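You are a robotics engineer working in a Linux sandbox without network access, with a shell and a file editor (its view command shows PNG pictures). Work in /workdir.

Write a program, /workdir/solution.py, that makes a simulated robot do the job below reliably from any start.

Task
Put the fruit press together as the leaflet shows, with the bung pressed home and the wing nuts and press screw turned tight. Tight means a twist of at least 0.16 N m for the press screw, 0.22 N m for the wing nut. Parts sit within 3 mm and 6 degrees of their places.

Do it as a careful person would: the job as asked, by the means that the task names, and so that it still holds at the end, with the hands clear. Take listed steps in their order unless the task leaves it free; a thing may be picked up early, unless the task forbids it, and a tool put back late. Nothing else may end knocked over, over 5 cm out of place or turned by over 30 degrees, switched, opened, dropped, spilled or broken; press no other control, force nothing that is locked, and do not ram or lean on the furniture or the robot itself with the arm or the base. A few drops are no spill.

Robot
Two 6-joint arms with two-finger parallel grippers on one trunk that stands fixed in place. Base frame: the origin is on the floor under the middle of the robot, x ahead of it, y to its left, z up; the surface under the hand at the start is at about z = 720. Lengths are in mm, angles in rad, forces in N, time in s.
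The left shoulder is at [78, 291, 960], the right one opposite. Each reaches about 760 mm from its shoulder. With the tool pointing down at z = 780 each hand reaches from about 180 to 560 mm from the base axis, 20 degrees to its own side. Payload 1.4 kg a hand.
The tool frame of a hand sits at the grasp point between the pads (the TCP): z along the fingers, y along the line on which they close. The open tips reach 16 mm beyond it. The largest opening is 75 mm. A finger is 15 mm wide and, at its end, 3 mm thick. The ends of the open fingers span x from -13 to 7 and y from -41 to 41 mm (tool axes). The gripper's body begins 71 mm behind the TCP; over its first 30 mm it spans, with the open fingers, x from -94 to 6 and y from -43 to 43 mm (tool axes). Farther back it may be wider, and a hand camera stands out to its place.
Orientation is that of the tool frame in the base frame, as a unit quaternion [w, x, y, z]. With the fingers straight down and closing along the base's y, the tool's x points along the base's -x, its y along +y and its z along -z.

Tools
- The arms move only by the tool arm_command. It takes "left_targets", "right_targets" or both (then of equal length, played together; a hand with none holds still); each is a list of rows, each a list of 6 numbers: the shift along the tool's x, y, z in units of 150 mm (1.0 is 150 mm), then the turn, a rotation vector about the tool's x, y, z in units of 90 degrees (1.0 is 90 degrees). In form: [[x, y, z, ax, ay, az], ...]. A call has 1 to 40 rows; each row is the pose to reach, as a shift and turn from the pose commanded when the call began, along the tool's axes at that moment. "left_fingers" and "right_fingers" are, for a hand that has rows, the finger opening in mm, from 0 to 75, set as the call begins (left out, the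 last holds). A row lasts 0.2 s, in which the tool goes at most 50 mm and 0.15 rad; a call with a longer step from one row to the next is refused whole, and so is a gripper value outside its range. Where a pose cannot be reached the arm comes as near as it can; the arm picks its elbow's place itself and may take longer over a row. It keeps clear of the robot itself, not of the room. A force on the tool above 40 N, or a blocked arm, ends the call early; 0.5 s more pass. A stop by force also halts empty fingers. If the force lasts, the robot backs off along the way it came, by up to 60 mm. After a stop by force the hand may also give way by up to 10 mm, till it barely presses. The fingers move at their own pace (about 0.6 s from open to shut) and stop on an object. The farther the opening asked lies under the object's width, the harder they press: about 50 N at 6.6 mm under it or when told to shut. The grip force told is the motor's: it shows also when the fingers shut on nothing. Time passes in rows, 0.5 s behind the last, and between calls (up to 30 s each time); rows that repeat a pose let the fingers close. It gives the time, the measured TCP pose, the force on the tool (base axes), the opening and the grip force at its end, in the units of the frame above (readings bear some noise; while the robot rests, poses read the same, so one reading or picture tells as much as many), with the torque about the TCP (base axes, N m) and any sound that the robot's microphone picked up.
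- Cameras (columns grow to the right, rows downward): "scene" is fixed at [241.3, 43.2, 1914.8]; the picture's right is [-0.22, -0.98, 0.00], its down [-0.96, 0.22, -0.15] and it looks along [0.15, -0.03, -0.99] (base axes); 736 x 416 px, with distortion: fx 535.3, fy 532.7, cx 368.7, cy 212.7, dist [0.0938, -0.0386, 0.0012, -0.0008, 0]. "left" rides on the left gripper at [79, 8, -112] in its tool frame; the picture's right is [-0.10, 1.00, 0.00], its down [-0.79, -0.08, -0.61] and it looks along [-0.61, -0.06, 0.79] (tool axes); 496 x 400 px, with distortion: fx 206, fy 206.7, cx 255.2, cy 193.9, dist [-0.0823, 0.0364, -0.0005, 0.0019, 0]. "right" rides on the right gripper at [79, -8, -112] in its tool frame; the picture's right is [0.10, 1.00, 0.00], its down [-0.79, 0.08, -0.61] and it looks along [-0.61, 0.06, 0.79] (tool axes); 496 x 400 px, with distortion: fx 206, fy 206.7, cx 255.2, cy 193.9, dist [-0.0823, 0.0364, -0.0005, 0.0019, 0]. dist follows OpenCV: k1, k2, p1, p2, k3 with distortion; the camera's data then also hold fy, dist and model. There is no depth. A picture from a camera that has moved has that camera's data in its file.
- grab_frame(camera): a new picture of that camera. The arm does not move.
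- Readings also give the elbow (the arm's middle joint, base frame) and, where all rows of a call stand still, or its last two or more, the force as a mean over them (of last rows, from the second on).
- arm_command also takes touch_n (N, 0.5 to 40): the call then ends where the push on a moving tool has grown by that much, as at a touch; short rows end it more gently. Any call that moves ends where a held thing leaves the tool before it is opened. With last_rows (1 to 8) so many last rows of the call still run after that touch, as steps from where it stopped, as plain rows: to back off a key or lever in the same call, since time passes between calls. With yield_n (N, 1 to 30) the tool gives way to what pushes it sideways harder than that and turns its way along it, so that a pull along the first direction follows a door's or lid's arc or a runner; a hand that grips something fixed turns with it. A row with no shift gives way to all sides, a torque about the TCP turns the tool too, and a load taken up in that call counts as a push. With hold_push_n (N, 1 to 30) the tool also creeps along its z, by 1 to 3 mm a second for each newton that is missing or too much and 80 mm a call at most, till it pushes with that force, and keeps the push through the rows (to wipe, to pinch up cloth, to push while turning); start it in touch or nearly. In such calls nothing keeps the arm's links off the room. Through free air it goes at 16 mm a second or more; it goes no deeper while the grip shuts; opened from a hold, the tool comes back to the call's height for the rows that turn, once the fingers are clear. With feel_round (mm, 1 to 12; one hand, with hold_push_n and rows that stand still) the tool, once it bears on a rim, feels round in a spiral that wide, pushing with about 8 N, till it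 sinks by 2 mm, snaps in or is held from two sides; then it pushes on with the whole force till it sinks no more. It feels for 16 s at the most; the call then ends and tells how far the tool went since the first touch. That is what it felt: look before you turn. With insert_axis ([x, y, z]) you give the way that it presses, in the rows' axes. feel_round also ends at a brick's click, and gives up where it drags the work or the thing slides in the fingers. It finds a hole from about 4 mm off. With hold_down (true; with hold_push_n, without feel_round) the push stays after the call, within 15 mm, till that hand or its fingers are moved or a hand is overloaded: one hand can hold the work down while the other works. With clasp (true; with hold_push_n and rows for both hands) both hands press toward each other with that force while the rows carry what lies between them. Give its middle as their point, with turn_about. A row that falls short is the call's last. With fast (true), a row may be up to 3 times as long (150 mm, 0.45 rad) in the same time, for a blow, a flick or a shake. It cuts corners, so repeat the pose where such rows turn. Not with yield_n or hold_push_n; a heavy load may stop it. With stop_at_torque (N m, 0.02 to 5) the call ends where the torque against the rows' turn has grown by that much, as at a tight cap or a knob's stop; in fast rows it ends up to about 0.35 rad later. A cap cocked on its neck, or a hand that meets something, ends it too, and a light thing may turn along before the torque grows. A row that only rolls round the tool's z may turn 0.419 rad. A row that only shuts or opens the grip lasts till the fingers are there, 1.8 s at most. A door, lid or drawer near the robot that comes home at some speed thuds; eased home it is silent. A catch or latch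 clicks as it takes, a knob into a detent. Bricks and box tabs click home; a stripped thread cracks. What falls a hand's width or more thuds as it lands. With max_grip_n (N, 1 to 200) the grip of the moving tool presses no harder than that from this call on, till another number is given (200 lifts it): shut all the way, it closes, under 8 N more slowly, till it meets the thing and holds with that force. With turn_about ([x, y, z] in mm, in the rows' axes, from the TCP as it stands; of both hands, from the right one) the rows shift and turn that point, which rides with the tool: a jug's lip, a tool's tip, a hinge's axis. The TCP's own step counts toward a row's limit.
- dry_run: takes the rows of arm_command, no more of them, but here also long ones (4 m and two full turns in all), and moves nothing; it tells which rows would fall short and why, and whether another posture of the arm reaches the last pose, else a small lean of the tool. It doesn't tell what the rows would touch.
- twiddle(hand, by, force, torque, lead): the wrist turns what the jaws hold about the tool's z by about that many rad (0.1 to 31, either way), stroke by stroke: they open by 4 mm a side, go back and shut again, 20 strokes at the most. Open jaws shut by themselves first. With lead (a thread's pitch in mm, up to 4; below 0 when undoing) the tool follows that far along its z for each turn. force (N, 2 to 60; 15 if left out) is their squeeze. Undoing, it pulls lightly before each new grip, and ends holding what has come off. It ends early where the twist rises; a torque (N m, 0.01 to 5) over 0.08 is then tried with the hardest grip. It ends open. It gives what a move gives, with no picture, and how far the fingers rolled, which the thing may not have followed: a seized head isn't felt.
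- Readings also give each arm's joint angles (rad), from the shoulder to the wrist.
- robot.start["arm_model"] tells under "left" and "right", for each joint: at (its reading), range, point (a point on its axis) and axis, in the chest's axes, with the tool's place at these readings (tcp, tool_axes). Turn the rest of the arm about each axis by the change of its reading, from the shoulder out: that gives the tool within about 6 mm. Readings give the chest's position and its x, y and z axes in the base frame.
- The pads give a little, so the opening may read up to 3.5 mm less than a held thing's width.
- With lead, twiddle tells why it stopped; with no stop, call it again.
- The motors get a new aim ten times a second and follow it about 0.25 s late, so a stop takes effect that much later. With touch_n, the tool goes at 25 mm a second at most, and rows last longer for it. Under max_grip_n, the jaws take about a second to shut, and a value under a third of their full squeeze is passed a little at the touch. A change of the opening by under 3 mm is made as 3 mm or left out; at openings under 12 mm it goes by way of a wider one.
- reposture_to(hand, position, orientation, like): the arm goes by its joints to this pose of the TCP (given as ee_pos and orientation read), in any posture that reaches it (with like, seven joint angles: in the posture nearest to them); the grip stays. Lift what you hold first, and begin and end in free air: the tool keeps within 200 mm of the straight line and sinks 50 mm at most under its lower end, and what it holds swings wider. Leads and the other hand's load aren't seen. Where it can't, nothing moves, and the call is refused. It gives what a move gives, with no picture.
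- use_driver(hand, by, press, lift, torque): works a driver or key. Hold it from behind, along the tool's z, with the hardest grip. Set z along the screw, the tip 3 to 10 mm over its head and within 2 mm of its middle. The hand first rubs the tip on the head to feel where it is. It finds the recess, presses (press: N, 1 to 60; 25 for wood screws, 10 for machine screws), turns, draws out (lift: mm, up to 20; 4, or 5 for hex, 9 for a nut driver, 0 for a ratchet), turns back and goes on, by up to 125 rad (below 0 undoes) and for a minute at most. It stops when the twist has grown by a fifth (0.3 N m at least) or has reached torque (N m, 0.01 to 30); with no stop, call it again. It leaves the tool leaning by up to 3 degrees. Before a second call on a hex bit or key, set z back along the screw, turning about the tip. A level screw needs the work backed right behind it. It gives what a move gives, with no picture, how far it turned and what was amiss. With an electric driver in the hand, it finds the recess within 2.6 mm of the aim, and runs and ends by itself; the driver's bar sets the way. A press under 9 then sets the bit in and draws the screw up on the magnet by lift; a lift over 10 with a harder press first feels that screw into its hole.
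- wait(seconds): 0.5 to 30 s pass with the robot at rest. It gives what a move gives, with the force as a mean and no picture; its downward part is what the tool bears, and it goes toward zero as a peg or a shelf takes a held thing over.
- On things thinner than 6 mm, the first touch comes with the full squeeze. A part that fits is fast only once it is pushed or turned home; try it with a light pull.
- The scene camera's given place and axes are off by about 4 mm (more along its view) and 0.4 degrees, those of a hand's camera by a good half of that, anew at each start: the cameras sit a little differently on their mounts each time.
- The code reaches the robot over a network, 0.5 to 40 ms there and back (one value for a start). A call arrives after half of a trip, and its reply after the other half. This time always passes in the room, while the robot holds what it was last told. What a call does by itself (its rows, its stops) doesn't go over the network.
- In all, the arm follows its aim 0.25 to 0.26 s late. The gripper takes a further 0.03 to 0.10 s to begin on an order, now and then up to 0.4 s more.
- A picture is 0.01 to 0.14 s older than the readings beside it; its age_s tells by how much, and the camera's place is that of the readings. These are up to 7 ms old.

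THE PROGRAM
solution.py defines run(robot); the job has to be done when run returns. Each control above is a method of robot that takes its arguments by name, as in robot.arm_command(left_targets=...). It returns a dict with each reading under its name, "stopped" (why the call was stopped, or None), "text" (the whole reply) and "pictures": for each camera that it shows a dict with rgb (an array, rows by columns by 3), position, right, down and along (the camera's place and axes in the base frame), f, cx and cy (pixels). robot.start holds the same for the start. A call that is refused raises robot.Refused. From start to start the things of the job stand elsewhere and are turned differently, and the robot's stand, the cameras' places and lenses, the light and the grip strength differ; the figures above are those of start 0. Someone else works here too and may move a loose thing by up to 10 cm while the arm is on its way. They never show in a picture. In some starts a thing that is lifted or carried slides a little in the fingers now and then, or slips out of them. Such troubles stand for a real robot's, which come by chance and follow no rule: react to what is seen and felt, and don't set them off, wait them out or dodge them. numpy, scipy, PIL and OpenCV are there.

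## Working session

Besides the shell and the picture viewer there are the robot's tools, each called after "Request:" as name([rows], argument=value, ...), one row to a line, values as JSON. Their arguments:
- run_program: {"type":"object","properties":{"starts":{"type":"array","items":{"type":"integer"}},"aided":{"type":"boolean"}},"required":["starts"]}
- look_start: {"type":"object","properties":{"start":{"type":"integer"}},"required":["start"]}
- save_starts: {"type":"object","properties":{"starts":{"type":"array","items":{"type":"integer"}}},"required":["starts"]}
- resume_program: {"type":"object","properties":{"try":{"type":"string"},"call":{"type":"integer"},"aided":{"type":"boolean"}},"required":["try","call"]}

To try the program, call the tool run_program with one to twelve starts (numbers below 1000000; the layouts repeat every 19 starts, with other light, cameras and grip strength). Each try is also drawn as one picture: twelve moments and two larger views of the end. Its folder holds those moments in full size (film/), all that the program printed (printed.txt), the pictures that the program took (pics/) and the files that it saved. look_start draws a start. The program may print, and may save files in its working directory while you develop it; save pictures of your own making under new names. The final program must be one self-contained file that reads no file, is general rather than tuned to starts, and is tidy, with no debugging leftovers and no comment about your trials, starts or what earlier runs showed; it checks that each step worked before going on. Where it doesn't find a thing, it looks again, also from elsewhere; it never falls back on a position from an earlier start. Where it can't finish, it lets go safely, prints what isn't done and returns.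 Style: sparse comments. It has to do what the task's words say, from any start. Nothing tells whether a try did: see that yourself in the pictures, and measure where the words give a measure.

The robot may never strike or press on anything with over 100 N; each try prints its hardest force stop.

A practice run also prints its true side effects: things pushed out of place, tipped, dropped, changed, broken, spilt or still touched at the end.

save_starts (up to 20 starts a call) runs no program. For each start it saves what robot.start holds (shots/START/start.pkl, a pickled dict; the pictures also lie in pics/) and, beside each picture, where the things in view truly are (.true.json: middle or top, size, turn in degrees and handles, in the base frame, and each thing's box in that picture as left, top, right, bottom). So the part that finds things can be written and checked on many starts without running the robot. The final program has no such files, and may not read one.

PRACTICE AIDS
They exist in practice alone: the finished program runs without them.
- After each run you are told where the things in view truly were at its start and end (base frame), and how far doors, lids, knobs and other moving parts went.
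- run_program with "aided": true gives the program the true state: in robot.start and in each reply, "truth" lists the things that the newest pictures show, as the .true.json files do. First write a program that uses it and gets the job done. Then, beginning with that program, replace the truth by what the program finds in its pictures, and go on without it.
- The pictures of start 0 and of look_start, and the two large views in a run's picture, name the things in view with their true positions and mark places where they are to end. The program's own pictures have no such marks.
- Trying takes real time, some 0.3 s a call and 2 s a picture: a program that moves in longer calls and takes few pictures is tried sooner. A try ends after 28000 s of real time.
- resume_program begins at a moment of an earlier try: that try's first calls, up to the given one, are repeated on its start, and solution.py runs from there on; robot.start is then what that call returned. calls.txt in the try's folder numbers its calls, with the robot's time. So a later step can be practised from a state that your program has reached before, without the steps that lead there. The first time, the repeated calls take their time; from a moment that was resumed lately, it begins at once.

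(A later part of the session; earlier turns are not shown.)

```bash
cd /workdir && cat src/c_shape.py src/d_arm.py
```

```text
# ---------------------------------------------------------------- the parts

class Part:
    """A part's edges for the cameras, its solids that hide things, its bulk and its holds."""

    def __init__(self, name, colour, period, face, weight=0.0):
        self.name, self.colour, self.period, self.weight = name, colour, period, weight
        self.points, self.tangents, self.cones, self.solids = [], [], [], []
        self.bulk, self.holds, self.pinches, self.twists, self.pitch = [], [], [], [], 0.0
        self.alike, self.telltale = [], np.zeros((0, 3))
        self.rests = [(np.eye(4), period, face)]
        self.frame = np.eye(4)

    def line(self, a, b, n):
        a, b = carry(self.frame, [a, b])
        self.points.append(a + np.outer(spaced(n), b - a))
        self.tangents.append(np.tile(unit(b - a), (n, 1)))

    def loop(self, corners, n):
        for a, b, k in zip(corners, np.roll(corners, -1, 0), np.resize(n, len(corners))):
            self.line(a, b, k)

    def circle(self, z, r, n, x=0.0, y=0.0):
        ring = ngon(1, n, 0.1)
        self.points.append(carry(self.frame, at_height(ring * r + [x, y], z)))
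        self.tangents.append(at_height(ring[:, ::-1] * [-1, 1], 0) @ self.frame[:3, :3].T)

    def solid(self, outline, z0, z1, top=None):
        top = outline if top is None else top
        self.solids.append(carry(self.frame, np.r_[at_height(outline, z0), at_height(top, z1)]))

    def prism(self, outline, z0, z1, around, upright):
        self.solid(outline, z0, z1)
        self.loop(at_height(outline, z0), around)
        self.loop(at_height(outline, z1), around)
        for corner in outline:
            self.line([*corner, z0], [*corner, z1], upright)

    def cone(self, z0, z1, r0, r1, n, x=0.0, y=0.0):
        self.solid(ngon(r0, 16) + [x, y], z0, z1, ngon(r1, 16) + [x, y])
        if n:
            self.cones.append((*carry(self.frame, [[x, y, z0], [x, y, z1]]), r0, r1, n))

    def box(self, w, h, z0, z1, x=0.0, y=0.0, corner=0.0, wall=1e3):
        centre = self.frame @ shift(x, y, (z0 + z1) / 2)
        self.bulk.append((centre, (w / 2, h / 2, (z1 - z0) / 2, corner, wall)))

    def drum(self, r, z0, z1, x=0.0, y=0.0, wall=1e3):
        self.box(2 * r, 2 * r, z0, z1, x, y, r, wall)

    def rod(self, r, z0, z1, n, ends, x=0.0, y=0.0):
        self.cone(z0, z1, r, r, n, x, y)
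        self.drum(r, z0, z1, x, y)
        for z, k in zip((z0, z1), ends):
            if k:
                self.circle(z, r, k, x, y)

    def slab(self, w, h, z0, z1, around, upright, x=0.0, y=0.0):
        self.prism(rect(w, h, x, y), z0, z1, around, upright)
        self.box(w, h, z0, z1, x, y)

    def hold(self, centre, yaws, width, cost=0.0):
        """The pads may close on centre, along each of these headings."""
        self.holds += [(self.frame @ pose(rz(yaw - 90), centre), width, cost) for yaw in yaws]

    def rest(self, R, period, face):
        """A way to lie on the table; face is the height at which it shows most."""
        corners = np.vstack(self.solids) @ R.T
        low, high = corners.min(0), corners.max(0)
        self.rests.append((pose(R, -np.r_[(low + high)[:2] / 2, low[2]]), period, face))

    def finish(self):
        self.points, self.tangents = np.vstack(self.points), np.vstack(self.tangents)
        self.planes = [np.unique(ConvexHull(v).equations.round(4), axis=0) for v in self.solids]
        self.centres = np.array([(v.min(0) + v.max(0)) / 2 for v in self.solids])
        self.radii = np.array([np.linalg.norm(v - c, axis=1).max() for v, c in zip(self.solids, self.centres)])
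        corners = np.vstack(self.solids)
        self.corners = corners[ConvexHull(corners).vertices]
        self.middle, self.halves = (corners.min(0) + corners.max(0)) / 2, np.ptp(corners, axis=0) / 2
        self.size = np.linalg.norm(corners - self.middle, axis=1).max()
        self.small = self.size < 30
        rng, areas = np.random.default_rng(0), np.array([ConvexHull(v).area for v in self.solids])
        picks = rng.choice(len(areas), 60, p=areas / areas.sum())
        self.spots = np.array([rng.dirichlet(np.full(len(self.solids[k]), 0.15)) @ self.solids[k] for k in picks])
        return self

    def edges(self, eye):
        """Edge points and directions, with the outlines of round parts as seen from eye."""
        points, tangents = [self.points], [self.tangents]
        for a, b, r0, r1, n in self.cones:
            z = unit(b - a)
            height = (eye - a) @ z
            out = eye - a - height * z
            c = np.clip((r0 + (r1 - r0) * height / np.linalg.norm(b - a)) / np.linalg.norm(out), -1, 1)
            for side in (-1, 1):
                radial = c * unit(out) + side * np.sqrt(1 - c * c) * np.cross(z, unit(out))
                p, q = a + r0 * radial, b + r1 * radial
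                points.append(p + np.outer(spaced(n), q - p))
                tangents.append(np.tile(unit(q - p), (n, 1)))
        return np.vstack(points), np.vstack(tangents)

    def hides(self, eye, points):
        sight = points - eye
        near = pierced(sight, self.centres - eye, self.radii)
        hidden = np.zeros(len(points), bool)
        for k in np.flatnonzero(near.any(0)):
            rays, planes = np.flatnonzero(near[:, k] & ~hidden), self.planes[k]
            rate = sight[rays] @ planes[:, :3].T
            t = -(planes[:, :3] @ eye + planes[:, 3] + 0.3) / np.where(np.abs(rate) < 1e-9, 1e-9, rate)
            enter = np.where(rate <= -1e-9, t, 0).max(1, initial=0)
            hidden[rays] = enter < np.where(rate > -1e-9, t, 1).min(1, initial=1)
        return hidden


def pierced(sight, centres, radii):
    """Which lines of sight from the origin pass through which balls."""
    along = np.clip(unit(sight) @ centres.T, 0, np.linalg.norm(sight, axis=1)[:, None])
    return (centres ** 2).sum(1) + along * (along - 2 * unit(sight) @ centres.T) < radii ** 2


FLOOR, SHOULDER, BEAM_TOP, STUD_TOP = 26.0, 154.0, 169.5, 184.0
POST, PIN, DRAIN = 100.0, 73.0, -76.4
SLOTS = [pose(rz(15 + 30 * k)) @ shift(56) for k in range(12)]
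POCKETS = [shift(44 * i, 42 * j, 4) for i in (-1, 0, 1) for j in (1.5, 0.5, -0.5, -1.5)]
AROUND = np.arange(0, 180, 15)


def make_base():
    base = Part("base", "steel", 360, 30)
    base.rod(92.4, 19, FLOOR, 0, (48, 0))
    base.circle(37.5, 92.4, 48)
    base.circle(37.5, 88.7, 48)
    base.drum(92.4, 18, 37.5, wall=4)
    outer, inner = ngon(92.4, 24), ngon(88.7, 24)
    for k in range(24):
        base.solid(np.array([outer[k], outer[k - 1], inner[k], inner[k - 1]]), FLOOR, 37.5)
    base.circle(FLOOR, 6.5, 16, x=DRAIN)
    for y in (-PIN, 0, PIN):
        base.rod(3.1, FLOOR, FLOOR + 17, 3, (0, 0), y=y)
    for side in (-1, 1):
        base.rod(7, 16.5, SHOULDER, 16, (0, 8), y=side * POST)
        base.rod(4, SHOULDER, STUD_TOP, 5, (0, 6), y=side * POST)
        base.slab(46, 49.5, 0, 16.5, 6, 2, y=side * 94.75)
    base.slab(176, 41, 0, 15.5, [0, 6], 2)
    return base.finish()


def make_leaflet():
    leaflet = Part("leaflet", "cream", 360, 0)
    leaflet.frame = pose(ry(30))
    leaflet.loop(np.array([[0, -210, 0], [0, 210, 0], [0, 210, 297], [0, -210, 297.0]]), [24, 16])
    for y, z in grid(np.arange(-175, 176, 70), [0, 100, 200]):
        leaflet.solid(rect(2, 76, 1, y), z - 4, z + 100)
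    leaflet.box(60, 426, 0, 300, 28)
    return leaflet.finish()


def make_rack():
    rack = Part("rack", "brown", 180, 29)
    rack.slab(131.6, 175.7, 0, 29, 16, 3)
    return rack.finish()


def make_block():
    block = Part("block", "brown", 90, 45)
    block.slab(51.6, 51.6, 0, 50, 6, 5)
    block.circle(50, 7.3, 8)
    return block.finish()


def make_stave():
    stave = Part("stave", "wood", 180, 50)
    stave.slab(10, 20, 2, 96, [0, 2], 8)
    for z0, z1 in ((96, 98), (2, 0)):
        stave.solid(rect(10, 20), z0, z1, rect(7, 17))
        stave.loop(at_height(rect(7, 17), z1), [2, 5])
    stave.box(7, 17, 0, 98)
    stave.hold((0, 0, 88), [90], 20)
    stave.hold((0, 0, 88), [0], 10)
    stave.rests = []
    stave.rest(ry(90), 180, 9)
    stave.rest(rx(90), 180, 15)
    return stave.finish()


def make_beam():
    beam = Part("cross beam", "red", 180, 14, 2.6)
    beam.slab(232, 32, 0, 15.5, [24, 4], 2)
    beam.rod(14.1, 15.5, 26, 1, (0, 20))
    beam.circle(26, 7.2, 12)
    for x in (-POST, POST):
        beam.circle(15.5, 4.6, 12, x=x)
    beam.hold((0, 0, 10), [90], 32)
    beam.pinches = [(shift(x, 0, 10), 32, abs(x) / 50) for x in (-85, -65, -45, -25, 25, 45, 65, 85)]
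    return beam.finish()


def make_cage():
    cage = Part("basket cage", "red", 180, 45, 2.6)
    slope = np.tan(np.radians(15))
    rib = np.array([[50.5, 10.7], [61.4, 10.7]])
    rib = np.r_[rib, (rib[::-1] * [1, -1]) @ rz(30)[:2, :2].T]
    for k in range(12):
        cage.frame = pose(rz(15 + 30 * k))
        for z0, z1 in ((0, 13), (59.7, 72)):
            cage.solid(rib, z0, z1)
            for a, b in ((47, 50.5), (61.4, 65.1)):
                cage.solid(np.array([[a, -a * slope], [a, a * slope], [b, b * slope], [b, -b * slope]]), z0, z1)
            for r, z in itertools.product((47, 65.1), (z0, z1)):
                cage.line([r, -r * slope, z], [r, r * slope, z], 2)
            cage.loop(at_height(rect(10.9, 21.4, 55.95), z1 - 0.5), [1, 2])
        if k % 3 == 2:
            cage.prism(rib, 13, 59.7, 0, 4)
        cage.hold((56, 0, 66), [0], 18.1)
    cage.frame, cage.alike = np.eye(4), list(pose(rz([30, 60, 90, 120, 150])))
    cage.drum(66.5, 0, 72, wall=19.5)
    for x in (-PIN, PIN):
        cage.rod(9, 0, 6, 0, (12, 12), x=x)
        cage.circle(6, 4.5, 12, x=x)
    lug = at_height(ngon(6.8, 12)[[-3, -2, -1, 0, 1, 2, 3]] + [PIN, 0], 6.5)
    cage.telltale = np.r_[lug, lug * [-1, -1, 1]]
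    return cage.finish()


def make_strainer():
    strainer = Part("strainer disc", "steel", 0, 4, 0.8)
    strainer.rod(45.3, 0, 3.4, 0, (0, 48))
    strainer.rod(17, 3.4, 20, 3, (20, 20))
    strainer.circle(20, 3.8, 10)
    strainer.hold((0, 0, 14), AROUND, 34)
    return strainer.finish()


def make_ram():
    ram = Part("press ram", "wood", 0, 15, 1.0)
    ram.rod(45.4, 0, 15.6, 2, (40, 40))
    ram.rod(14.8, 15.6, 88, 10, (0, 20))
    ram.hold((0, 0, 76), AROUND, 29.6)
    return ram.finish()


def make_bung():
    bung = Part("bung", "cream", 0, 12)
    profile = ((0, 4.8), (1.5, 6.1), (7.2, 6.1), (7.3, 9), (11, 9), (14.7, 7.2), (21.6, 7.2), (25.4, 9), (31.6, 9))
    for ((z0, r0), (z1, r1)), n in zip(zip(profile, profile[1:]), (0, 3, 0, 2, 2, 3, 2, 3)):
        bung.cone(z0, z1, r0, r1, n)
    for z, r, n in ((0, 4.8, 10), (7.2, 9, 14), (31.6, 8.6, 14)):
        bung.circle(z, r, n)
    bung.drum(6.1, 0, 7.2)
    bung.drum(9, 7.2, 31.6)
    bung.hold((0, 0, 27.5), AROUND, 18)
    bung.rests, bung.alike = [], [pose(rx(180), 31.6 * UP)]
    bung.rest(ry(90), 360, 11)
    return bung.finish()


def make_nut():
    nut = Part("wing nut", "brass", 180, 12)
    nut.rod(8.4, 0, 11, 3, (14, 14))
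    nut.circle(0, 4.5, 8)
    nut.circle(11, 4.5, 8)
    wing = np.array([[9, 0.5], [20, 11], [20, 18], [17, 21], [12, 19.3], [7, 10.5]])
    for yaw in (0, 180):
        nut.frame = pose(rz(yaw) @ rx(90))
        nut.prism(wing, -1.8, 1.8, [5, 3, 2, 3, 4, 0], 0)
        nut.box(11, 16, -1.8, 1.8, 14.5, 13)
    nut.frame = np.eye(4)
    nut.hold((0, 0, 14.5), [0], 40)
    nut.hold((0, 0, 14.5), [-15, 15], 39.6, 0.6)
    nut.alike = list(pose(rz([-30, -15, 15, 30])))
    nut.twists, nut.pitch = [(pose(rz(90), 15 * UP), 40), (shift(z=9), 16.8)], 1.25
    nut.rest(rx(90), 360, 10)
    return nut.finish()


def make_screw():
    screw = Part("press screw", "black", 180, 96, 1.0)
    screw.rod(4.7, 0, 24, 8, (8, 0))
    screw.rod(6, 24, 80, 6, (0, 0))
    screw.rod(10.8, 80, 102, 4, (16, 16))
    screw.hold((0, 0, 92), [90], 21.6)
    screw.twists, screw.pitch = [(shift(z=92), 21.6)], 3.0
    for yaw in (0, 180):
        screw.frame = pose(rz(yaw) @ ry(90), (0, 0, 92.4))
        screw.rod(6.4, 10, 42, 8, (0, 10))
    screw.frame = np.eye(4)
    return screw.finish()


class Thing:
    """A part in the room. It may ride on another thing or in a hand."""

    def __init__(self, part, local=None, holder=None):
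        self.part, self.local, self.holder = part, local, holder
        self.last_seen = self.last_place = None
        self.sought = False

    @property
    def found(self):
        return self.local is not None and (not isinstance(self.holder, Thing) or self.holder.found)

    @property
    def pose(self):
        return self.local if self.holder is None else self.holder.pose @ self.local

    @property
    def middle(self):
        return carry(self.pose, self.part.middle)

    @property
    def corners(self):
        return carry(self.pose, self.part.corners)

    def put(self, where, holder=None):
        self.holder = holder
        self.local = where if holder is None else inv(holder.pose) @ where

    def lose(self):
        self.last_seen, self.last_place = self.middle, (self.local, self.holder)
        self.local, self.holder, self.sought = None, None, False

    def rides(self, other):
        return self is other or isinstance(self.holder, Thing) and self.holder.rides(other)


# ---------------------------------------------------------------- the arms

STIFFNESS = np.array([80.0, 80.0, 80.0, 9.5, 9.5, 9.5])
FRICTION = np.radians([0.38, 0.42, 0.42, 0.61, 0.68, 0.65])
# Angles for each N m of load: the friction that it adds, and by how much the motors overbear it.
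RUB = np.radians([0.107, 0.107, 0.107, 0.55, 0.8, 0.7])
YIELD = np.radians([0, 0.018, 0.035, 0.05, 0.64, 0])
TRAIL = np.radians([0.2, 0.07, 0.03, 0.04, 0.1, 0.06])
PLAY = np.radians([0, 0, 0, 0.13, 0.12, 0.2])
FLEX = np.radians([0, 0, 0, 0.42, 0, 0])
DROOP = np.radians([0, 0.3, 0.1, 0, 0, 0])


def finger_balls():
    """x, y, z and radius, with y from the pad."""
    balls = []
    for z in (14.5, 11, 7, 3, -2, -8, -15, -24, -35, -47):
        r = np.interp(-z, [-16, 0, 20, 40, 55], [2.6, 5, 12, 20, 26]) / 2
        far = np.interp(-z, [-16, 0, 18, 35, 48], [-5, -15, -35, -60, -94])
        n = min(int((8 - far) / (2 * r)) + 1, 5)
        balls += [(x, r, z, r) for x in np.linspace(far + r, 8 - r, n)]
    return np.array(balls)


FINGER = np.r_[finger_balls(), [(x, 17, -68, 15) for x in (-80, -55, -30, -5)]]
PALM = np.array([(x, y, -74, 15) for x in (-80, -55, -30, -5) for y in (-32, -11, 11, 32)]
                + [(-44, 0, z, 33) for z in (-105, -130, -155)])


def camera_pose(picture):
    axes = np.array([picture["right"], picture["down"], picture["along"]]).T
    return pose(Rotation.from_matrix(axes).as_matrix(), picture["position"])


class Mount:
    """The fixed camera's error of place, learnt from what it sees."""

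    jitter = spread(0.05, 0.05, 0.05, 0.003, 0.003, 0.003)
    correction = np.eye(4)

    def __init__(self, picture):
        self.side = "scene"
        self.given = camera_pose(picture)
        self.errors, self.tone = np.zeros(6), None
        self.doubt = np.diag(np.r_[4, 4, 6, np.radians([0.3] * 3)] ** 2)

    def camera(self, q, errors):
        return displaced(self.given, errors)


class Arm:
    """An arm with soft joints. Its errors of stand, joints and camera are learnt from its pictures."""

    jitter = spread(0.8, 0.8, 0.8, 0.12, 0.12, 0.12)

    def __init__(self, robot, side):
        self.robot, self.side = robot, side
        self.sign = 1 if side == "left" else -1
        self.chain = Chain(robot.start, side)
        self.errors = np.radians(-0.6) * np.eye(17)[4]
        self.doubt = np.diag(np.r_[6, 6, 6, np.radians([0.65, 0.65, 0.35, 0.15, 0.25, 1.9, 1.5, 2.5]),
                                   2, 2, 2, np.radians([0.15, 0.15, 0.15])] ** 2)
        self.way, self.slack, self.sag = np.zeros(6), np.zeros(6), np.zeros(6)
        self.friction, self.heard = FRICTION.copy(), []
        self.note(robot.start)
        self.aim = self.motors.copy()
        self.lens = inv(self.chain.fk(self.motors)) @ camera_pose(robot.start["pictures"][side])
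        x, y, z = self.lens[:3, 3]
        self.stalk = np.array([(s * x, y, z - 9, 8) for s in (0, 0.2, 0.4, 0.6, 0.8)] + [(x + 8, y, z - 9, 17)])
        self.correction = np.eye(4)
        self.cargo = None
        self.aligned, self.tone = False, None

    def note(self, reply):
        q = np.array(reply[self.side + "_joint angles"])[JOINTS]
        J, rounding = self.chain.jacobian(q)[:3], reply[self.side + "_ee_pos"] - self.chain.fk(q)[:3, 3]
        self.motors = q + J.T @ np.linalg.solve(J @ J.T + 5e3 * np.eye(3), rounding)
        self.gap, self.squeeze = reply[self.side + "_finger_gap"], reply[self.side + "_gripper_force"]
        self.force = np.array(reply.get(self.side + "_mean force", reply[self.side + "_contact_force"]))
        self.torque = np.array(reply[self.side + "_ft_torque"])
        self.heard += [reply["heard"]] if reply.get("heard") else []

    @property
    def q(self):
        return self.motors - TRAIL * self.slack

    @property
    def pose(self):
        return self.tool(self.q)

    @property
    def foot(self):
        """The middle of the underside of the held thing, in the tool frame."""
        return self.cargo.local[:3, 3]

    def stand(self, errors):
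        centre = pose(p=self.chain.shoulder)
        return centre @ nudge(errors[:6]) @ inv(centre)

    def bend(self, q, errors):
        load = self.chain.loads(q)
        return np.r_[0, errors[6:11]] + DROOP + FLEX * load + PLAY * np.tanh(load / 0.05)

    def camera(self, q, errors):
        return self.stand(errors) @ self.chain.fk(q + self.bend(q, errors)) @ self.lens @ nudge(errors[11:])

    def tool(self, q):
        return self.correction @ self.stand(self.errors) @ self.chain.fk(q + self.bend(q, self.errors))

    def solve(self, goals, exact=True):
        links = self.chain.ik(inv(self.correction @ self.stand(self.errors)) @ goals)
        q = links - np.r_[0, self.errors[6:11]]
        for _ in range(2 * exact):
            q = links - self.bend(q, self.errors)
        return q

    def hand_balls(self, gap):
        """Balls that fill the hand, in the tool frame, for one or more openings."""
        half = np.asarray(gap, float)[..., None, None] / 2
        finger = FINGER + half * [0, 1, 0, 0]
        fixed = np.broadcast_to(np.r_[PALM, self.stalk], finger.shape[:-2] + (len(PALM) + len(self.stalk), 4))
        return np.concatenate([finger, finger * [1, -1, 1, 1], fixed], -2)

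    def link_balls(self, q):
        points = carry(self.stand(self.errors), self.chain.frames(q)[1])
        shoulder, elbow, wrist, yaw, roll = (points[..., j, :] for j in range(1, 6))
        centres = [a + t * (b - a) for a, b in ((shoulder, elbow), (elbow, wrist)) for t in (0.2, 0.4, 0.6, 0.8, 1)]
        centres = np.stack(centres + [(wrist + yaw) / 2, yaw, roll], -2)
        return np.concatenate([centres, np.full(centres.shape[:-1] + (1,), 42.0)], -1)

    def balls(self, q, gap, tools=None):
        hand = self.hand_balls(gap)
        centres = carry(self.tool(q) if tools is None else tools, hand[..., :3])
        radii = np.broadcast_to(hand[..., 3:], centres.shape[:-1] + (1,))
        return np.concatenate([np.concatenate([centres, radii], -1), self.link_balls(q)], -2)

    def send(self, aims, fingers=None, **options):
        """Plays joint aims as rows."""
        poses = [self.chain.fk(self.aim)]
        for goal in self.chain.fk(np.array(aims)):
            step = offset(inv(poses[-1]) @ goal)
            n = int(max(np.linalg.norm(step[:3]) / 48, np.linalg.norm(step[3:]) / 0.145)) + 1
            poses += list(between(poses[-1], goal, np.arange(1, n + 1) / n))
        if fingers is not None:
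            options[self.side + "_fingers"] = float(np.clip(fingers, 0, 75))
        for i in range(0, len(poses) - 1, 40):
            rows = offset(inv(poses[i]) @ np.array(poses[i + 1:i + 41])) / np.repeat([150, np.pi / 2], 3)
            reply = self.robot.arm_command(**{self.side + "_targets": rows.tolist()}, **options)
            self.note(reply)
            if reply["stopped"] or any("reach" in key for key in reply):
                self.reset()
                raise Failed("the arm was stopped")
        self.aim = np.array(aims[-1])

    def reset(self):
        """Tells the arm to stay where it is, so that its aim is known again."""
        self.aim, self.way = self.motors.copy(), np.zeros(6)
        here = self.chain.fk(self.aim)
        try:
            self.note(self.robot.reposture_to(
                hand=self.side, position=here[:3, 3].tolist(), like=np.insert(self.aim, 2, 0).tolist(),
                orientation=np.roll(Rotation.from_matrix(here[:3, :3]).as_quat(), 1).tolist()))
        except self.robot.Refused:
            pass

    def strain(self, path, point, force):
        """By how much the joints' aims must lead for a point of the tool to bear on something."""
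        levers = self.chain.jacobian(path, carry(self.chain.fk(path), [point])[:, 0])
        return (1e-3 * np.asarray(force)[..., None] * levers[:, :3]).sum(1) / STIFFNESS

    def follow(self, path, push=None, free=True, rest=1, **options):
        """Goes through joint poses, one a row, leading the joints by their friction, the load and the push."""
        path = np.array(path)
        strain = self.strain(path, *push) if push else np.zeros_like(path)
        if self.cargo:
            strain += self.strain(path, carry(self.cargo.local, self.cargo.part.middle), self.cargo.part.weight * UP)
        path, strain = (np.r_[rows, [rows[-1]] * rest] for rows in (path, strain))
        before, loads = self.motors, self.chain.loads(path)
        aims = path + self.sag + strain - YIELD * loads
        leads = self.friction + TRAIL + RUB * np.abs(strain * STIFFNESS - loads)
        for aim, lead, step in zip(aims, leads, np.diff(path, axis=0, prepend=[self.q])):
            self.way = np.clip(self.way + step / 0.001, -1, 1)
            aim += self.way * lead
        recent = np.r_[[self.q], path][-rest - 6:]
        travelled = np.abs(recent[-1] - recent[0]) > 0.015
        self.send(aims, **options)
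        self.slack = np.where(travelled, self.way, np.clip(self.slack + (self.motors - before) / TRAIL, -1, 1))
        dbg_weigh(self, path, travelled, free)
        if free:
            short = np.clip(path[-1] - self.q, -0.015, 0.015) * (np.abs(self.way) > 0.99)
            self.sag = np.clip(0.9 * self.sag + 0.3 * short, -0.012, 0.012)
            self.friction += 0.06 * travelled * self.way * short

    def sweep(self, corners, pace=40.0, **options):
        """Goes through corners in joint space, easing in and out."""
        corners = np.array([self.q, *corners])
        fine = np.vstack([np.linspace(a, b, 12, endpoint=False) for a, b in zip(corners, corners[1:])] + [corners[-1:]])
        poses = self.chain.fk(fine)
        steps = offset(inv(poses[:-1]) @ poses[1:])
        rows = np.maximum(np.linalg.norm(steps[:, :3], axis=1), 300 * np.linalg.norm(steps[:, 3:], axis=1)) / pace
        length = np.r_[0, np.cumsum(rows + 1e-9)]
        n = int(length[-1] + 2.5)
        speed = np.minimum(1, np.minimum((np.arange(n) + 1) / 2, (n - np.arange(n)) / 3.5))
        marks = np.cumsum(speed) / speed.sum() * length[-1]
        self.follow(np.transpose([np.interp(marks, length, joint) for joint in fine.T]), **options)

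    def line(self, goal, pace=12.0, **options):
        n = 4 + int(6 * np.linalg.norm(displacement(self.pose, goal)[3:]))
        path = self.solve(between(self.pose, goal, np.arange(1, n + 1) / n))
        if self.chain.margin(path).min() < -0.1:
            raise Failed("the way is out of reach")
        self.sweep(path, pace, **options)

    def miss(self, goal, point=(0, 0, 0)):
        return carry(goal, point) - carry(self.pose, point)

    def settle(self, goal, within=0.8, point=(0, 0, 0), tries=4, free=True):
        """Creeps on till the point of the tool is where the goal has it."""
        for _ in range(tries):
            error = np.r_[self.miss(goal, point), displacement(self.pose, goal)[3:]] * np.repeat([1, 80], 3)
            if np.linalg.norm(error[:2]) < within and np.abs(error[2:]).max() < 2 * within:
                return
            J = self.chain.jacobian(self.q, carry(self.pose, point)) * np.repeat([1, 80], 3)[:, None]
            options = []
            for used in itertools.product((False, True), repeat=6):
                step = np.zeros(6)
                step[list(used)] = np.linalg.lstsq(J[:, list(used)], error, rcond=None)[0]
                left = ((error - J @ step) ** 2 @ [1, 1, 0.25, 1, 1, 1]
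                        + (0.002 * J[:, list(used)]).T ** 2 @ [1, 1, 0.25, 1, 1, 1] @ np.ones(sum(used)))
                options.append((left, step))
            step = min(options, key=lambda option: option[0])[1]
            if not step.any():
                return
            self.way[step == 0] *= 0.5
            self.follow([self.q + step], free=free, rest=2)

    def relax(self, fingers=None, **options):
        """Takes the spring out of the joints."""
        self.way = np.zeros(6)
        self.send([self.motors + self.sag - YIELD * self.chain.loads(self.q)] * 2, fingers, **options)

    def fingers(self, opening, **options):
        self.send([self.aim], opening, **options)
```

```bash
cd /workdir && cat src/e_vision.py
```

```text
# ---------------------------------------------------------------- pictures

# Brightness, red to green and green to blue, as logarithms against the table: middle and spread.
COLOURS = {
    "steel": ((0.55, -0.145, -0.15), (0.5, 0.06, 0.06)),
    "brown": ((-0.7, 0.22, 0.2), (0.4, 0.09, 0.14)),
    "wood": ((-0.1, 0.17, 0.34), (0.5, 0.08, 0.11)),
    "red": ((-0.4, 0.8, 0.0), (0.9, 0.35, 0.2)),
    "black": ((-0.7, -0.11, -0.12), (0.45, 0.07, 0.07)),
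    "brass": ((0.2, 0.06, 0.55), (0.9, 0.09, 0.22)),
    "cream": ((0.85, -0.12, -0.02), (0.35, 0.06, 0.07)),
}
WORK_AREA = (240.0, 770.0, -470.0, 620.0)


def around(point, half):
    return point[0] - half, point[0] + half, point[1] - half, point[1] + half


class View:
    def __init__(self, picture, mount, q, balls):
        self.mount, self.q, self.balls, self.correction = mount, q, balls, mount.correction
        self.pose = self.camera(mount.errors)
        self.focal = np.array([picture["f"], picture.get("fy", picture["f"])])
        self.centre = np.array([picture["cx"], picture["cy"]], float)
        self.dist = np.array(picture.get("dist", np.zeros(5)), float)
        self.rgb = cv2.GaussianBlur(picture["rgb"].astype(np.float32), (0, 0), 0.6)
        self.root = np.sqrt(self.rgb + 10)
        self.size = np.array(self.rgb.shape[1::-1])
        self.maps = {}

    def camera(self, errors):
        return self.correction @ self.mount.camera(self.q, errors)

    @property
    def eye(self):
        return self.pose[:3, 3]

    def project(self, points):
        local = (points - self.eye) @ self.pose[:3, :3]
        depth = np.maximum(local[..., 2], 1e-3)
        x, y = (np.clip(local[..., i] / depth, -2, 2) for i in (0, 1))
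        k1, k2, p1, p2, k3 = self.dist
        r = x * x + y * y
        g = np.maximum(1 + r * (k1 + r * (k2 + r * k3)), 0.7) + 2 * (p1 * y + p2 * x)
        return np.stack([x * g + p2 * r, y * g + p1 * r], -1) * self.focal + self.centre

    def inside(self, uv):
        return ((uv > 3) & (uv < self.size - 4)).all(-1)

    def open_to(self, points):
        """Which points are in the picture and not behind an arm."""
        clear = self.inside(self.project(points))
        balls = carry(self.pose, self.balls[:, :3]) - self.eye
        clear[clear] = ~pierced(points[clear] - self.eye, balls, self.balls[:, 3]).any(1)
        return clear

    def sample(self, image, uv, method=cv2.INTER_LINEAR):
        uv = uv.astype(np.float32)
        return np.concatenate([cv2.remap(image, uv[i:i + 30000], None, method) for i in range(0, len(uv), 30000)])

    def pixel_size(self, point):
        return np.linalg.norm(point - self.eye) / self.focal[0]

    def table_tone(self):
        table = at_height(grid(np.arange(290, 660, 15), np.arange(-400, 500, 15)), TABLE)
        return np.median(np.log(self.sample(self.rgb, self.project(table[self.open_to(table)])[None])[0] + 8), 0)

    def colour(self, name):
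        """How much each pixel looks like the colour, 0 to 1."""
        if "tone" not in self.maps:
            logs = np.log(self.rgb + 8) - self.mount.tone
            self.maps["tone"] = logs @ np.float32([[1 / 3, 1, 0], [1 / 3, -1, 1], [1 / 3, 0, -1]])
        if name not in self.maps:
            middle, width = np.float32(COLOURS[name])
            self.maps[name] = np.exp(-0.25 * (((self.maps["tone"] - middle) / width) ** 2).sum(2) ** 1.5)
        return self.maps[name]

    def grain(self, blur):
        """The direction of the edge at each pixel, as a vector at twice its angle."""
        if blur not in self.maps:
            gx, gy = (cv2.Sobel(self.root, -1, i, 1 - i) / 8 for i in (1, 0))
            tensor = np.dstack([(gx * gx - gy * gy).sum(2), 2 * (gx * gy).sum(2), (gx * gx + gy * gy).sum(2)])
            tensor /= tensor[..., 2:] + 0.12
            self.maps[blur] = cv2.GaussianBlur(tensor[..., :2], (0, 0), blur)
        return self.maps[blur]

    def normals(self, points, tangents):
        along = unit(self.project(points + 0.5 * tangents) - self.project(points))
        return along[..., ::-1] * [-1, 1]

    def support(self, points, normals, blur):
        """Summed agreement of the picture with each set of edge points."""
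        grain = self.sample(self.grain(blur), self.project(points).reshape(-1, points.shape[-2], 2))
        nx, ny = np.moveaxis(normals, -1, 0)
        grain = grain.reshape(points.shape[:-1] + (2,))
        return (grain[..., 0] * (nx * nx - ny * ny) + grain[..., 1] * 2 * nx * ny).sum(-1)

    def match(self, uv, normals, reach):
        """How far along its normal the nearest clear edge lies from each point, and how clear it is."""
        steps = np.arange(-reach - 1.5, reach + 1.51, 0.5)
        lines = uv[:, None] + normals[:, None] * steps[:, None]
        along = normals[:, None, ::-1] * [1, -1]
        profile = sum(self.sample(self.root, lines + k * along, cv2.INTER_CUBIC) for k in (-1, 0, 1)) / 3
        slope = np.linalg.norm(profile[:, 2:] - profile[:, :-2], axis=2)
        peak = (slope[:, 1:-1] >= slope[:, 2:]) & (slope[:, 1:-1] > slope[:, :-2])
        merit = peak * np.minimum(slope[:, 1:-1], 1.5) * np.exp(-(steps[2:-2] / reach) ** 2)
        i, j = np.arange(len(uv)), merit.argmax(1) + 1
        a, b, c = slope[i, j - 1], slope[i, j], slope[i, j + 1]
        fine = np.clip(0.25 * (a - c) / np.minimum(a - 2 * b + c, -1e-6), -0.5, 0.5)
        return steps[j + 1] + fine, peak.any(1) * np.clip((b - 0.15) / 0.5, 0, 1)


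class Room:
    """What stands where, and the fitting of that to pictures."""

    def __init__(self, arms):
        self.arms, self.things = arms, []

    def add(self, part, local=None, holder=None):
        self.things.append(Thing(part, local, holder))
        return self.things[-1]

    def known(self):
        return [thing for thing in self.things if thing.found]

    def hidden(self, eye, points, things):
        hidden = np.zeros(len(points), bool)
        if things:
            poses = np.array([thing.pose for thing in things])
            middles = carry(poses, [[thing.part.middle] for thing in things])[:, 0]
            near = pierced(points - eye, middles - eye, np.array([thing.part.size for thing in things]))
            for thing, M, rays in zip(things, inv(poses), near.T):
                rays = rays & ~hidden
                if rays.any():
                    hidden[rays] = thing.part.hides(carry(M, eye), carry(M, points[rays]))
        return hidden

    def covered(self, view, points, things=None):
        covered = ~view.open_to(points)
        covered[~covered] = self.hidden(view.eye, points[~covered], self.known() if things is None else things)
        return covered

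    def outline(self, view, things):
        """The edge points of things that the view shows, their directions and whose they are."""
        points, tangents, owners = [np.zeros((0, 3))], [np.zeros((0, 3))], [np.zeros(0, int)]
        for k, thing in enumerate(things):
            M = thing.pose
            p, t = thing.part.edges(carry(inv(M), view.eye))
            points.append(carry(M, p))
            tangents.append(t @ M[:3, :3].T)
            owners.append(np.full(len(p), k))
        points, tangents, owners = np.vstack(points), np.vstack(tangents), np.concatenate(owners)
        shown = ~self.covered(view, points) & (np.abs((unit(points - view.eye) * tangents).sum(1)) < 0.985)
        return points[shown], tangents[shown], owners[shown]

    def family(self, thing):
        return [other for other in self.known() if other.rides(thing)]

    def agreement(self, views, *things):
        """How well the views bear the things out, 0 to 1, and how many edge points they show of them."""
        hits, count = 0.0, 0
        for view in views:
            points, tangents, _ = self.outline(view, things)
            if len(points):
                normals = view.normals(points, tangents)
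                gap, weight = view.match(view.project(points), normals, 1.5)
                grain = view.sample(view.grain(0.5), view.project(points)[None])[0]
                lined_up = (grain * np.c_[normals[:, 0] ** 2 - normals[:, 1] ** 2, 2 * normals.prod(1)]).sum(1)
                hits += ((weight > 0.05) * (lined_up > 0.5 * np.linalg.norm(grain, axis=1)) * np.exp(-(gap / 0.9) ** 4)).sum()
                count += len(points)
        return hits / (count + 3), count

    def hues(self, views, thing, spots, screens):
        """For each spot of the thing that the screens leave in sight, how much it has the thing's colour."""
        values, spots = [], carry(thing.pose, spots)
        for view in views if len(spots) else []:
            shown = spots[~self.covered(view, spots, screens)]
            if len(shown):
                values += list(view.sample(view.colour(thing.part.colour), view.project(shown)[None])[0])
        return np.array(values)

    def tint(self, views, thing):
        values = self.hues(views, thing, thing.part.spots, [other for other in self.known() if other is not thing])
        return values.sum() / (len(values) + 1)

    def shade(self, views, point):
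        """How bright a small spot is against the surface round it, as a logarithm."""
        probes, ratios = point + at_height(np.r_[ngon(2, 4), ngon(10, 8)], 0), [0.0]
        for view in views:
            if view.open_to(probes).all():
                light = np.log(view.sample(view.rgb, view.project(probes)[None])[0].mean(1) + 8)
                ratios.append(light[:4].mean() - np.median(light[4:]))
        return np.mean(ratios)

    def adjust(self, views, movers, marks=(), reaches=(3, 2, 1.5), learn=False):
        """Fits the movers (thing: spread) to the views. With marks, things that stay, it fits the cameras too."""
        things = [t for t in self.known() if t in marks or any(t.rides(mover) for mover in movers)]
        cameras = learn or bool(marks)
        mounts = list(dict.fromkeys(view.mount for view in views)) if cameras else []
        bases = {**movers, **{m: np.linalg.cholesky(m.doubt) for m in mounts},
                 **{view: view.mount.jitter for view in views if cameras}}
        ends = np.cumsum([basis.shape[1] for basis in bases.values()])
        slot = {key: slice(end - basis.shape[1], end) for (key, basis), end in zip(bases.items(), ends)}
        x, first = np.zeros(ends[-1]), {thing: thing.pose for thing in movers}
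        links = {view: np.zeros((6, len(x))) for view in views}
        given = {view: view.camera(view.mount.errors) for view in views}
        for view in views if cameras else []:
            probes = [view.camera(view.mount.errors + 0.01 * d) for d in bases[view.mount].T]
            links[view][:, slot[view.mount]] = 100 * displacement(given[view], np.array(probes)).T
            links[view][:, slot[view]] = bases[view]
        if cameras:
            stack = np.vstack([links[view] / np.repeat([1, 0.003], 3)[:, None] for view in views])
            moved = np.concatenate([displacement(given[view], view.pose) / np.repeat([1, 0.003], 3) for view in views])
            x = np.linalg.solve(stack.T @ stack + 1e-3 * np.eye(len(x)), stack.T @ moved)

        def apply():
            for thing, basis in movers.items():
                thing.put(displaced(first[thing], basis @ x[slot[thing]]), thing.holder)
            for view in views if cameras else []:
                errors = view.mount.errors + bases[view.mount] @ x[slot[view.mount]]
                view.pose = displaced(view.camera(errors), bases[view] @ x[slot[view]])

        information = np.eye(len(x))
        for reach in reaches:
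            found = {}
            for view in views:
                points, tangents, owners = self.outline(view, things)
                if len(points):
                    uv, normals = view.project(points), view.normals(points, tangents)
                    gap, weight = view.match(uv, normals, reach)
                    local = inv(np.array([t.pose for t in things]))[owners] @ np.c_[points, np.ones(len(uv))][..., None]
                    found[view] = local, owners, uv + normals * gap[:, None], normals, weight
            for _ in range(2):
                information, pull = np.eye(len(x)), -x
                poses = np.array([thing.pose for thing in things])
                for view, (local, owners, target, normals, weight) in found.items():
                    points = (poses[owners] @ local)[:, :3, 0]
                    uv = view.project(points)
                    gap = ((target - uv) * normals).sum(1)
                    rate = np.stack([((view.project(points + d) - uv) * normals).sum(1) for d in 0.1 * np.eye(3)], 1) * 10
                    J = -np.c_[rate, np.cross(points - view.eye, rate)] @ links[view]
                    for thing, basis in movers.items():
                        own = np.array([t.rides(thing) for t in things])[owners]
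                        J[own, slot[thing]] = np.c_[rate, np.cross(points - thing.pose[:3, 3], rate)][own] @ basis
                    w = weight / (1 + (gap / (0.3 * reach)) ** 2) ** 2 / 0.6 ** 2
                    information = information + J.T @ (J * w[:, None])
                    pull = pull + J.T @ (w * gap)
                x = x + np.linalg.solve(information, pull)
                apply()
        doubt = np.linalg.inv(information)
        for mount in mounts if learn else []:
            mount.errors = mount.errors + bases[mount] @ x[slot[mount]]
            mount.doubt = bases[mount] @ doubt[slot[mount], slot[mount]] @ bases[mount].T

    def swivel(self, view, things, limit):
        """Turns the view's camera, by up to limit degrees, to where it best shows the things."""
        for half, step, blur in ((limit, 0.9, 2.5), (1.0, 0.33, 1.0)):
            points, tangents, _ = self.outline(view, things)
            if len(points) < 30:
                return
            thin = len(points) // 160 + 1
            points, tangents = points[::thin], tangents[::thin]
            spins = turn(np.radians(grid(span(half, step), span(half, step), span(half, 2 * step))) @ view.pose[:3, :3].T)
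            scores = view.support((points - view.eye) @ spins + view.eye, view.normals(points, tangents), blur)
            view.pose = pose(spins[scores.argmax()] @ view.pose[:3, :3], view.eye)

    def choose(self, views, thing, poses, blur):
        """Puts the thing at the one of these poses that the views bear out best."""
        moves, scores = poses @ inv(thing.pose), np.zeros(len(poses))
        for view in views:
            points, tangents, _ = self.outline(view, self.family(thing))
            if len(points) > 5:
                thin = len(points) // 100 + 1
                for i in range(0, len(poses), 1500):
                    M = moves[i:i + 1500]
                    moved = carry(M, points[::thin])
                    normals = view.normals(moved, tangents[::thin] @ np.swapaxes(M[:, :3, :3], 1, 2))
                    scores[i:i + 1500] += view.support(moved, normals, blur)
        if scores.any():
            thing.put(poses[scores.argmax()], thing.holder)

    def best_views(self, views, point, size, n=3):
        """The views that show the place most closely."""
        probes = point + np.r_[at_height(ngon(0.6 * size, 6), 0), [12 * UP]]
        merits = [(~self.covered(view, probes)).mean() ** 2 / view.pixel_size(point) for view in views]
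        return [views[i] for i in np.argsort(merits)[::-1][:n] if merits[i] > 0]

    def vacant(self, view):
        """The pixels that show none of the known things."""
        mask = np.ones(view.rgb.shape[:2], np.uint8)
        for thing in self.known():
            for solid in thing.part.solids:
                corners = carry(thing.pose, solid)
                if ((corners - view.eye) @ view.pose[:3, 2]).min() > 20:
                    cv2.fillConvexPoly(mask, cv2.convexHull(np.int32(view.project(corners).round())), 0)
        return np.float32(cv2.erode(mask, np.ones((3, 3))))

    def hints(self, views, thing, area, level):
        """Places in the area where the colours suggest the thing, best first, each with a way to lie."""
        x0, x1, y0, y1 = area
        step = 1.5 if thing.part.small else 3.0
        xs, ys = np.arange(x0, x1, step), np.arange(y0, y1, step)
        places, hints = grid(xs, ys), []
        masks = [self.vacant(view) if level == TABLE else np.ones_like(view.rgb[..., 0]) for view in views]
        for rest, period, face in thing.part.rests:
            points = at_height(places, level + face)
            coarse = points.reshape(len(xs), len(ys), 3)[2::4, 2::4]
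            total, weights = 0.0, 5e-2
            for view, mask in zip(views, masks):
                shown = np.float32(view.open_to(coarse.reshape(-1, 3))).reshape(coarse.shape[:2])
                if shown.any():
                    uv = view.project(points).reshape(len(xs), len(ys), 2)
                    weight = cv2.resize(shown, uv.shape[1::-1]) * view.sample(mask, uv) / view.pixel_size(points.mean(0))
                    total, weights = total + weight * view.sample(view.colour(thing.part.colour), uv), weights + weight
            if np.ndim(total) == 0:
                break
            plan, best = np.float32(total / weights), np.zeros((len(xs), len(ys)), np.float32)
            half = int(thing.part.size / step) + 8
            for yaw in np.arange(0, period or 1, 15):
                mask = np.zeros((2 * half + 1,) * 2, np.uint8)
                for solid in thing.part.solids:
                    corners = carry(pose(rz(yaw)) @ rest, solid)[:, 1::-1] / step + half
                    cv2.fillConvexPoly(mask, cv2.convexHull(np.int32(corners.round())), 1)
                ring = cv2.dilate(mask, np.ones((11, 11))) - cv2.dilate(mask, np.ones((3, 3)))
                best = np.maximum(best, cv2.filter2D(plan, -1, np.float32(mask / mask.sum() - 0.8 * ring / ring.sum())))
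            peaks = np.flatnonzero((best == cv2.dilate(best, np.ones((13, 13)))) & (best > 0.06))
            hints += [(best.flat[i], places[i], rest, period) for i in peaks]
        return [hint[1:] for hint in sorted(hints, key=lambda hint: -hint[0])]

    def try_at(self, views, thing, place, rest, period, level, half):
        """Tries all turns and small shifts of the thing about a place, and leaves it at the best."""
        pixel = min(view.pixel_size(np.r_[place, level]) for view in views)
        step = max(1.5 * pixel, half / 5)
        shifts = at_height(grid(span(half, step), span(half, step)), 0)
        turns = span(15, min(15, np.degrees(1.5 * step / thing.part.size))) if period else np.zeros(1)
        best = (-np.inf,)
        for yaw in np.arange(0, period or 1, 30):
            thing.put(pose(rz(yaw), (*place, level)) @ rest)
            centre, scores, count = np.r_[place, level], 0.0, 15
            for view in views:
                points, tangents, _ = self.outline(view, self.family(thing))
                if len(points):
                    thin = len(points) // 120 + 1
                    spun = (points[::thin] - centre) @ np.swapaxes(rz(turns), 1, 2) + centre
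                    normals = view.normals(spun, tangents[::thin] @ np.swapaxes(rz(turns), 1, 2))
                    scores = scores + view.support(spun[:, None] + shifts[:, None], normals[:, None], 1.0)
                    count += spun.shape[1]
            if count > 15 and scores.max() / count > best[0]:
                i, j = np.unravel_index(scores.argmax(), scores.shape)
                best = scores.max() / count, pose(rz(yaw + turns[i]), centre + shifts[j]) @ rest
        if len(best) > 1:
            thing.put(best[1])

    def merit(self, views, thing):
        fit, count = self.agreement(views, thing)
        return fit * min(1.0, 0.5 + self.tint(views, thing) / 0.4) * min(1.0, count / 50 if len(views) > 1 else count / 25)

    def absent(self, view, thing):
        """Whether the view plainly shows the thing's place without it."""
        others, place = [other for other in self.known() if not other.rides(thing)], thing.local
        if self.covered(view, carry(thing.pose, thing.part.spots), others).mean() > 0.3 or self.tint([view], thing) > 0.08:
            return False
        fit = self.agreement([view], thing)[0]
        self.adjust([view], {thing: spread(3, 3, 1, az=3)}, reaches=(6, 4, 2))
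        fit, thing.local = max(fit, self.agreement([view], thing)[0] - 0.1), place
        return fit < 0.2

    def refine(self, views, thing, reaches=(3, 2, 1.5)):
        """Fits a thing that rests on something level, also in the turns that look alike, and tells how well it fits."""
        freedom = np.c_[spread(4, 4, 0.4, az=8), spread_about(thing.pose, thing.pose, az=5 * thing.part.small)]
        self.adjust(views, {thing: freedom}, reaches=reaches)
        first, floor, results = thing.pose, thing.corners[:, 2].min(), []
        for other in [None] + thing.part.alike:
            if other is not None:
                thing.put(first @ other, thing.holder)
                if thing.corners[:, 2].min() < floor - 1:
                    continue
                self.adjust(views, {thing: freedom}, reaches=reaches)
            fit, count = self.agreement(views, thing)
            signs = self.hues(views, thing, thing.part.telltale, self.known()) - 0.3
            results.append(((fit - 0.3) * count + 8 * signs.sum() + 2 * (other is None), thing.local))
        dbg("  alike", np.array([result[0] for result in results])) if thing.part.alike else None
        thing.local = max(results, key=lambda result: result[0])[1]
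        return self.merit(views, thing)

    def search(self, views, thing, area=WORK_AREA, level=TABLE, least=0.42, shun=()):
        """Looks for the thing, unless it is borne out best where it is. If it isn't found, it keeps no place."""
        best, known = (least, None), thing.pose if thing.found else None
        thing.local = thing.holder = None
        taken = self.known()
        hints = [hint for hint in self.hints(views, thing, area, level)
                 if self.room_at(np.r_[hint[0], level + 5], taken) > 0
                 and all(np.linalg.norm(hint[0] - place[:2]) > 15 for place in shun)]
        for hint in [None] * (known is not None) + hints[:5]:
            thing.local = None
            near = self.best_views(views, np.r_[hint[0] if hint else known[:2, 3], level + 15], thing.part.size)
            if not near:
                continue
            if hint:
                self.try_at(near, thing, *hint, level, 6 + thing.part.size / 8)
            else:
                thing.put(known)
            merit = self.refine(near, thing)
            dbg("  try", thing, merit)
            if merit > best[0] and self.room_at(carry(thing.pose, thing.part.spots), taken) > -1.5:
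                best = merit, thing.pose
            if best[0] > 0.62:
                break
        thing.local = best[1]
        return thing.found

    def room_at(self, points, things):
        points = np.atleast_2d(points)
        return self.clearance(np.c_[points, np.zeros(len(points))], things, floor=False)

    def clearance(self, balls, things, cap=40.0, floor=True):
        """The least distance of each set of balls from the things and the table."""
        flat = balls.reshape(-1, 4)
        gaps = np.minimum(flat[:, 2] - flat[:, 3] - TABLE, cap) if floor else np.full(len(flat), cap)
        for thing in things:
            reach = thing.part.size + cap + flat[:, 3]
            near = np.flatnonzero(((flat[:, :3] - thing.middle) ** 2).sum(1) < reach ** 2)
            for frame, (hx, hy, hz, corner, wall) in thing.part.bulk if len(near) else []:
                x, y, z = (np.abs(carry(inv(thing.pose @ frame), flat[near, :3])) - [hx - corner, hy - corner, hz]).T
                side = np.hypot(np.maximum(x, 0), np.maximum(y, 0)) + np.minimum(np.maximum(x, y), 0) - corner
                side = np.maximum(side, -side - wall)
                gap = np.hypot(np.maximum(side, 0), np.maximum(z, 0)) + np.minimum(np.maximum(side, z), 0)
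                gaps[near] = np.minimum(gaps[near], gap - flat[near, 3])
        return gaps.reshape(balls.shape[:-1]).min(-1)
```

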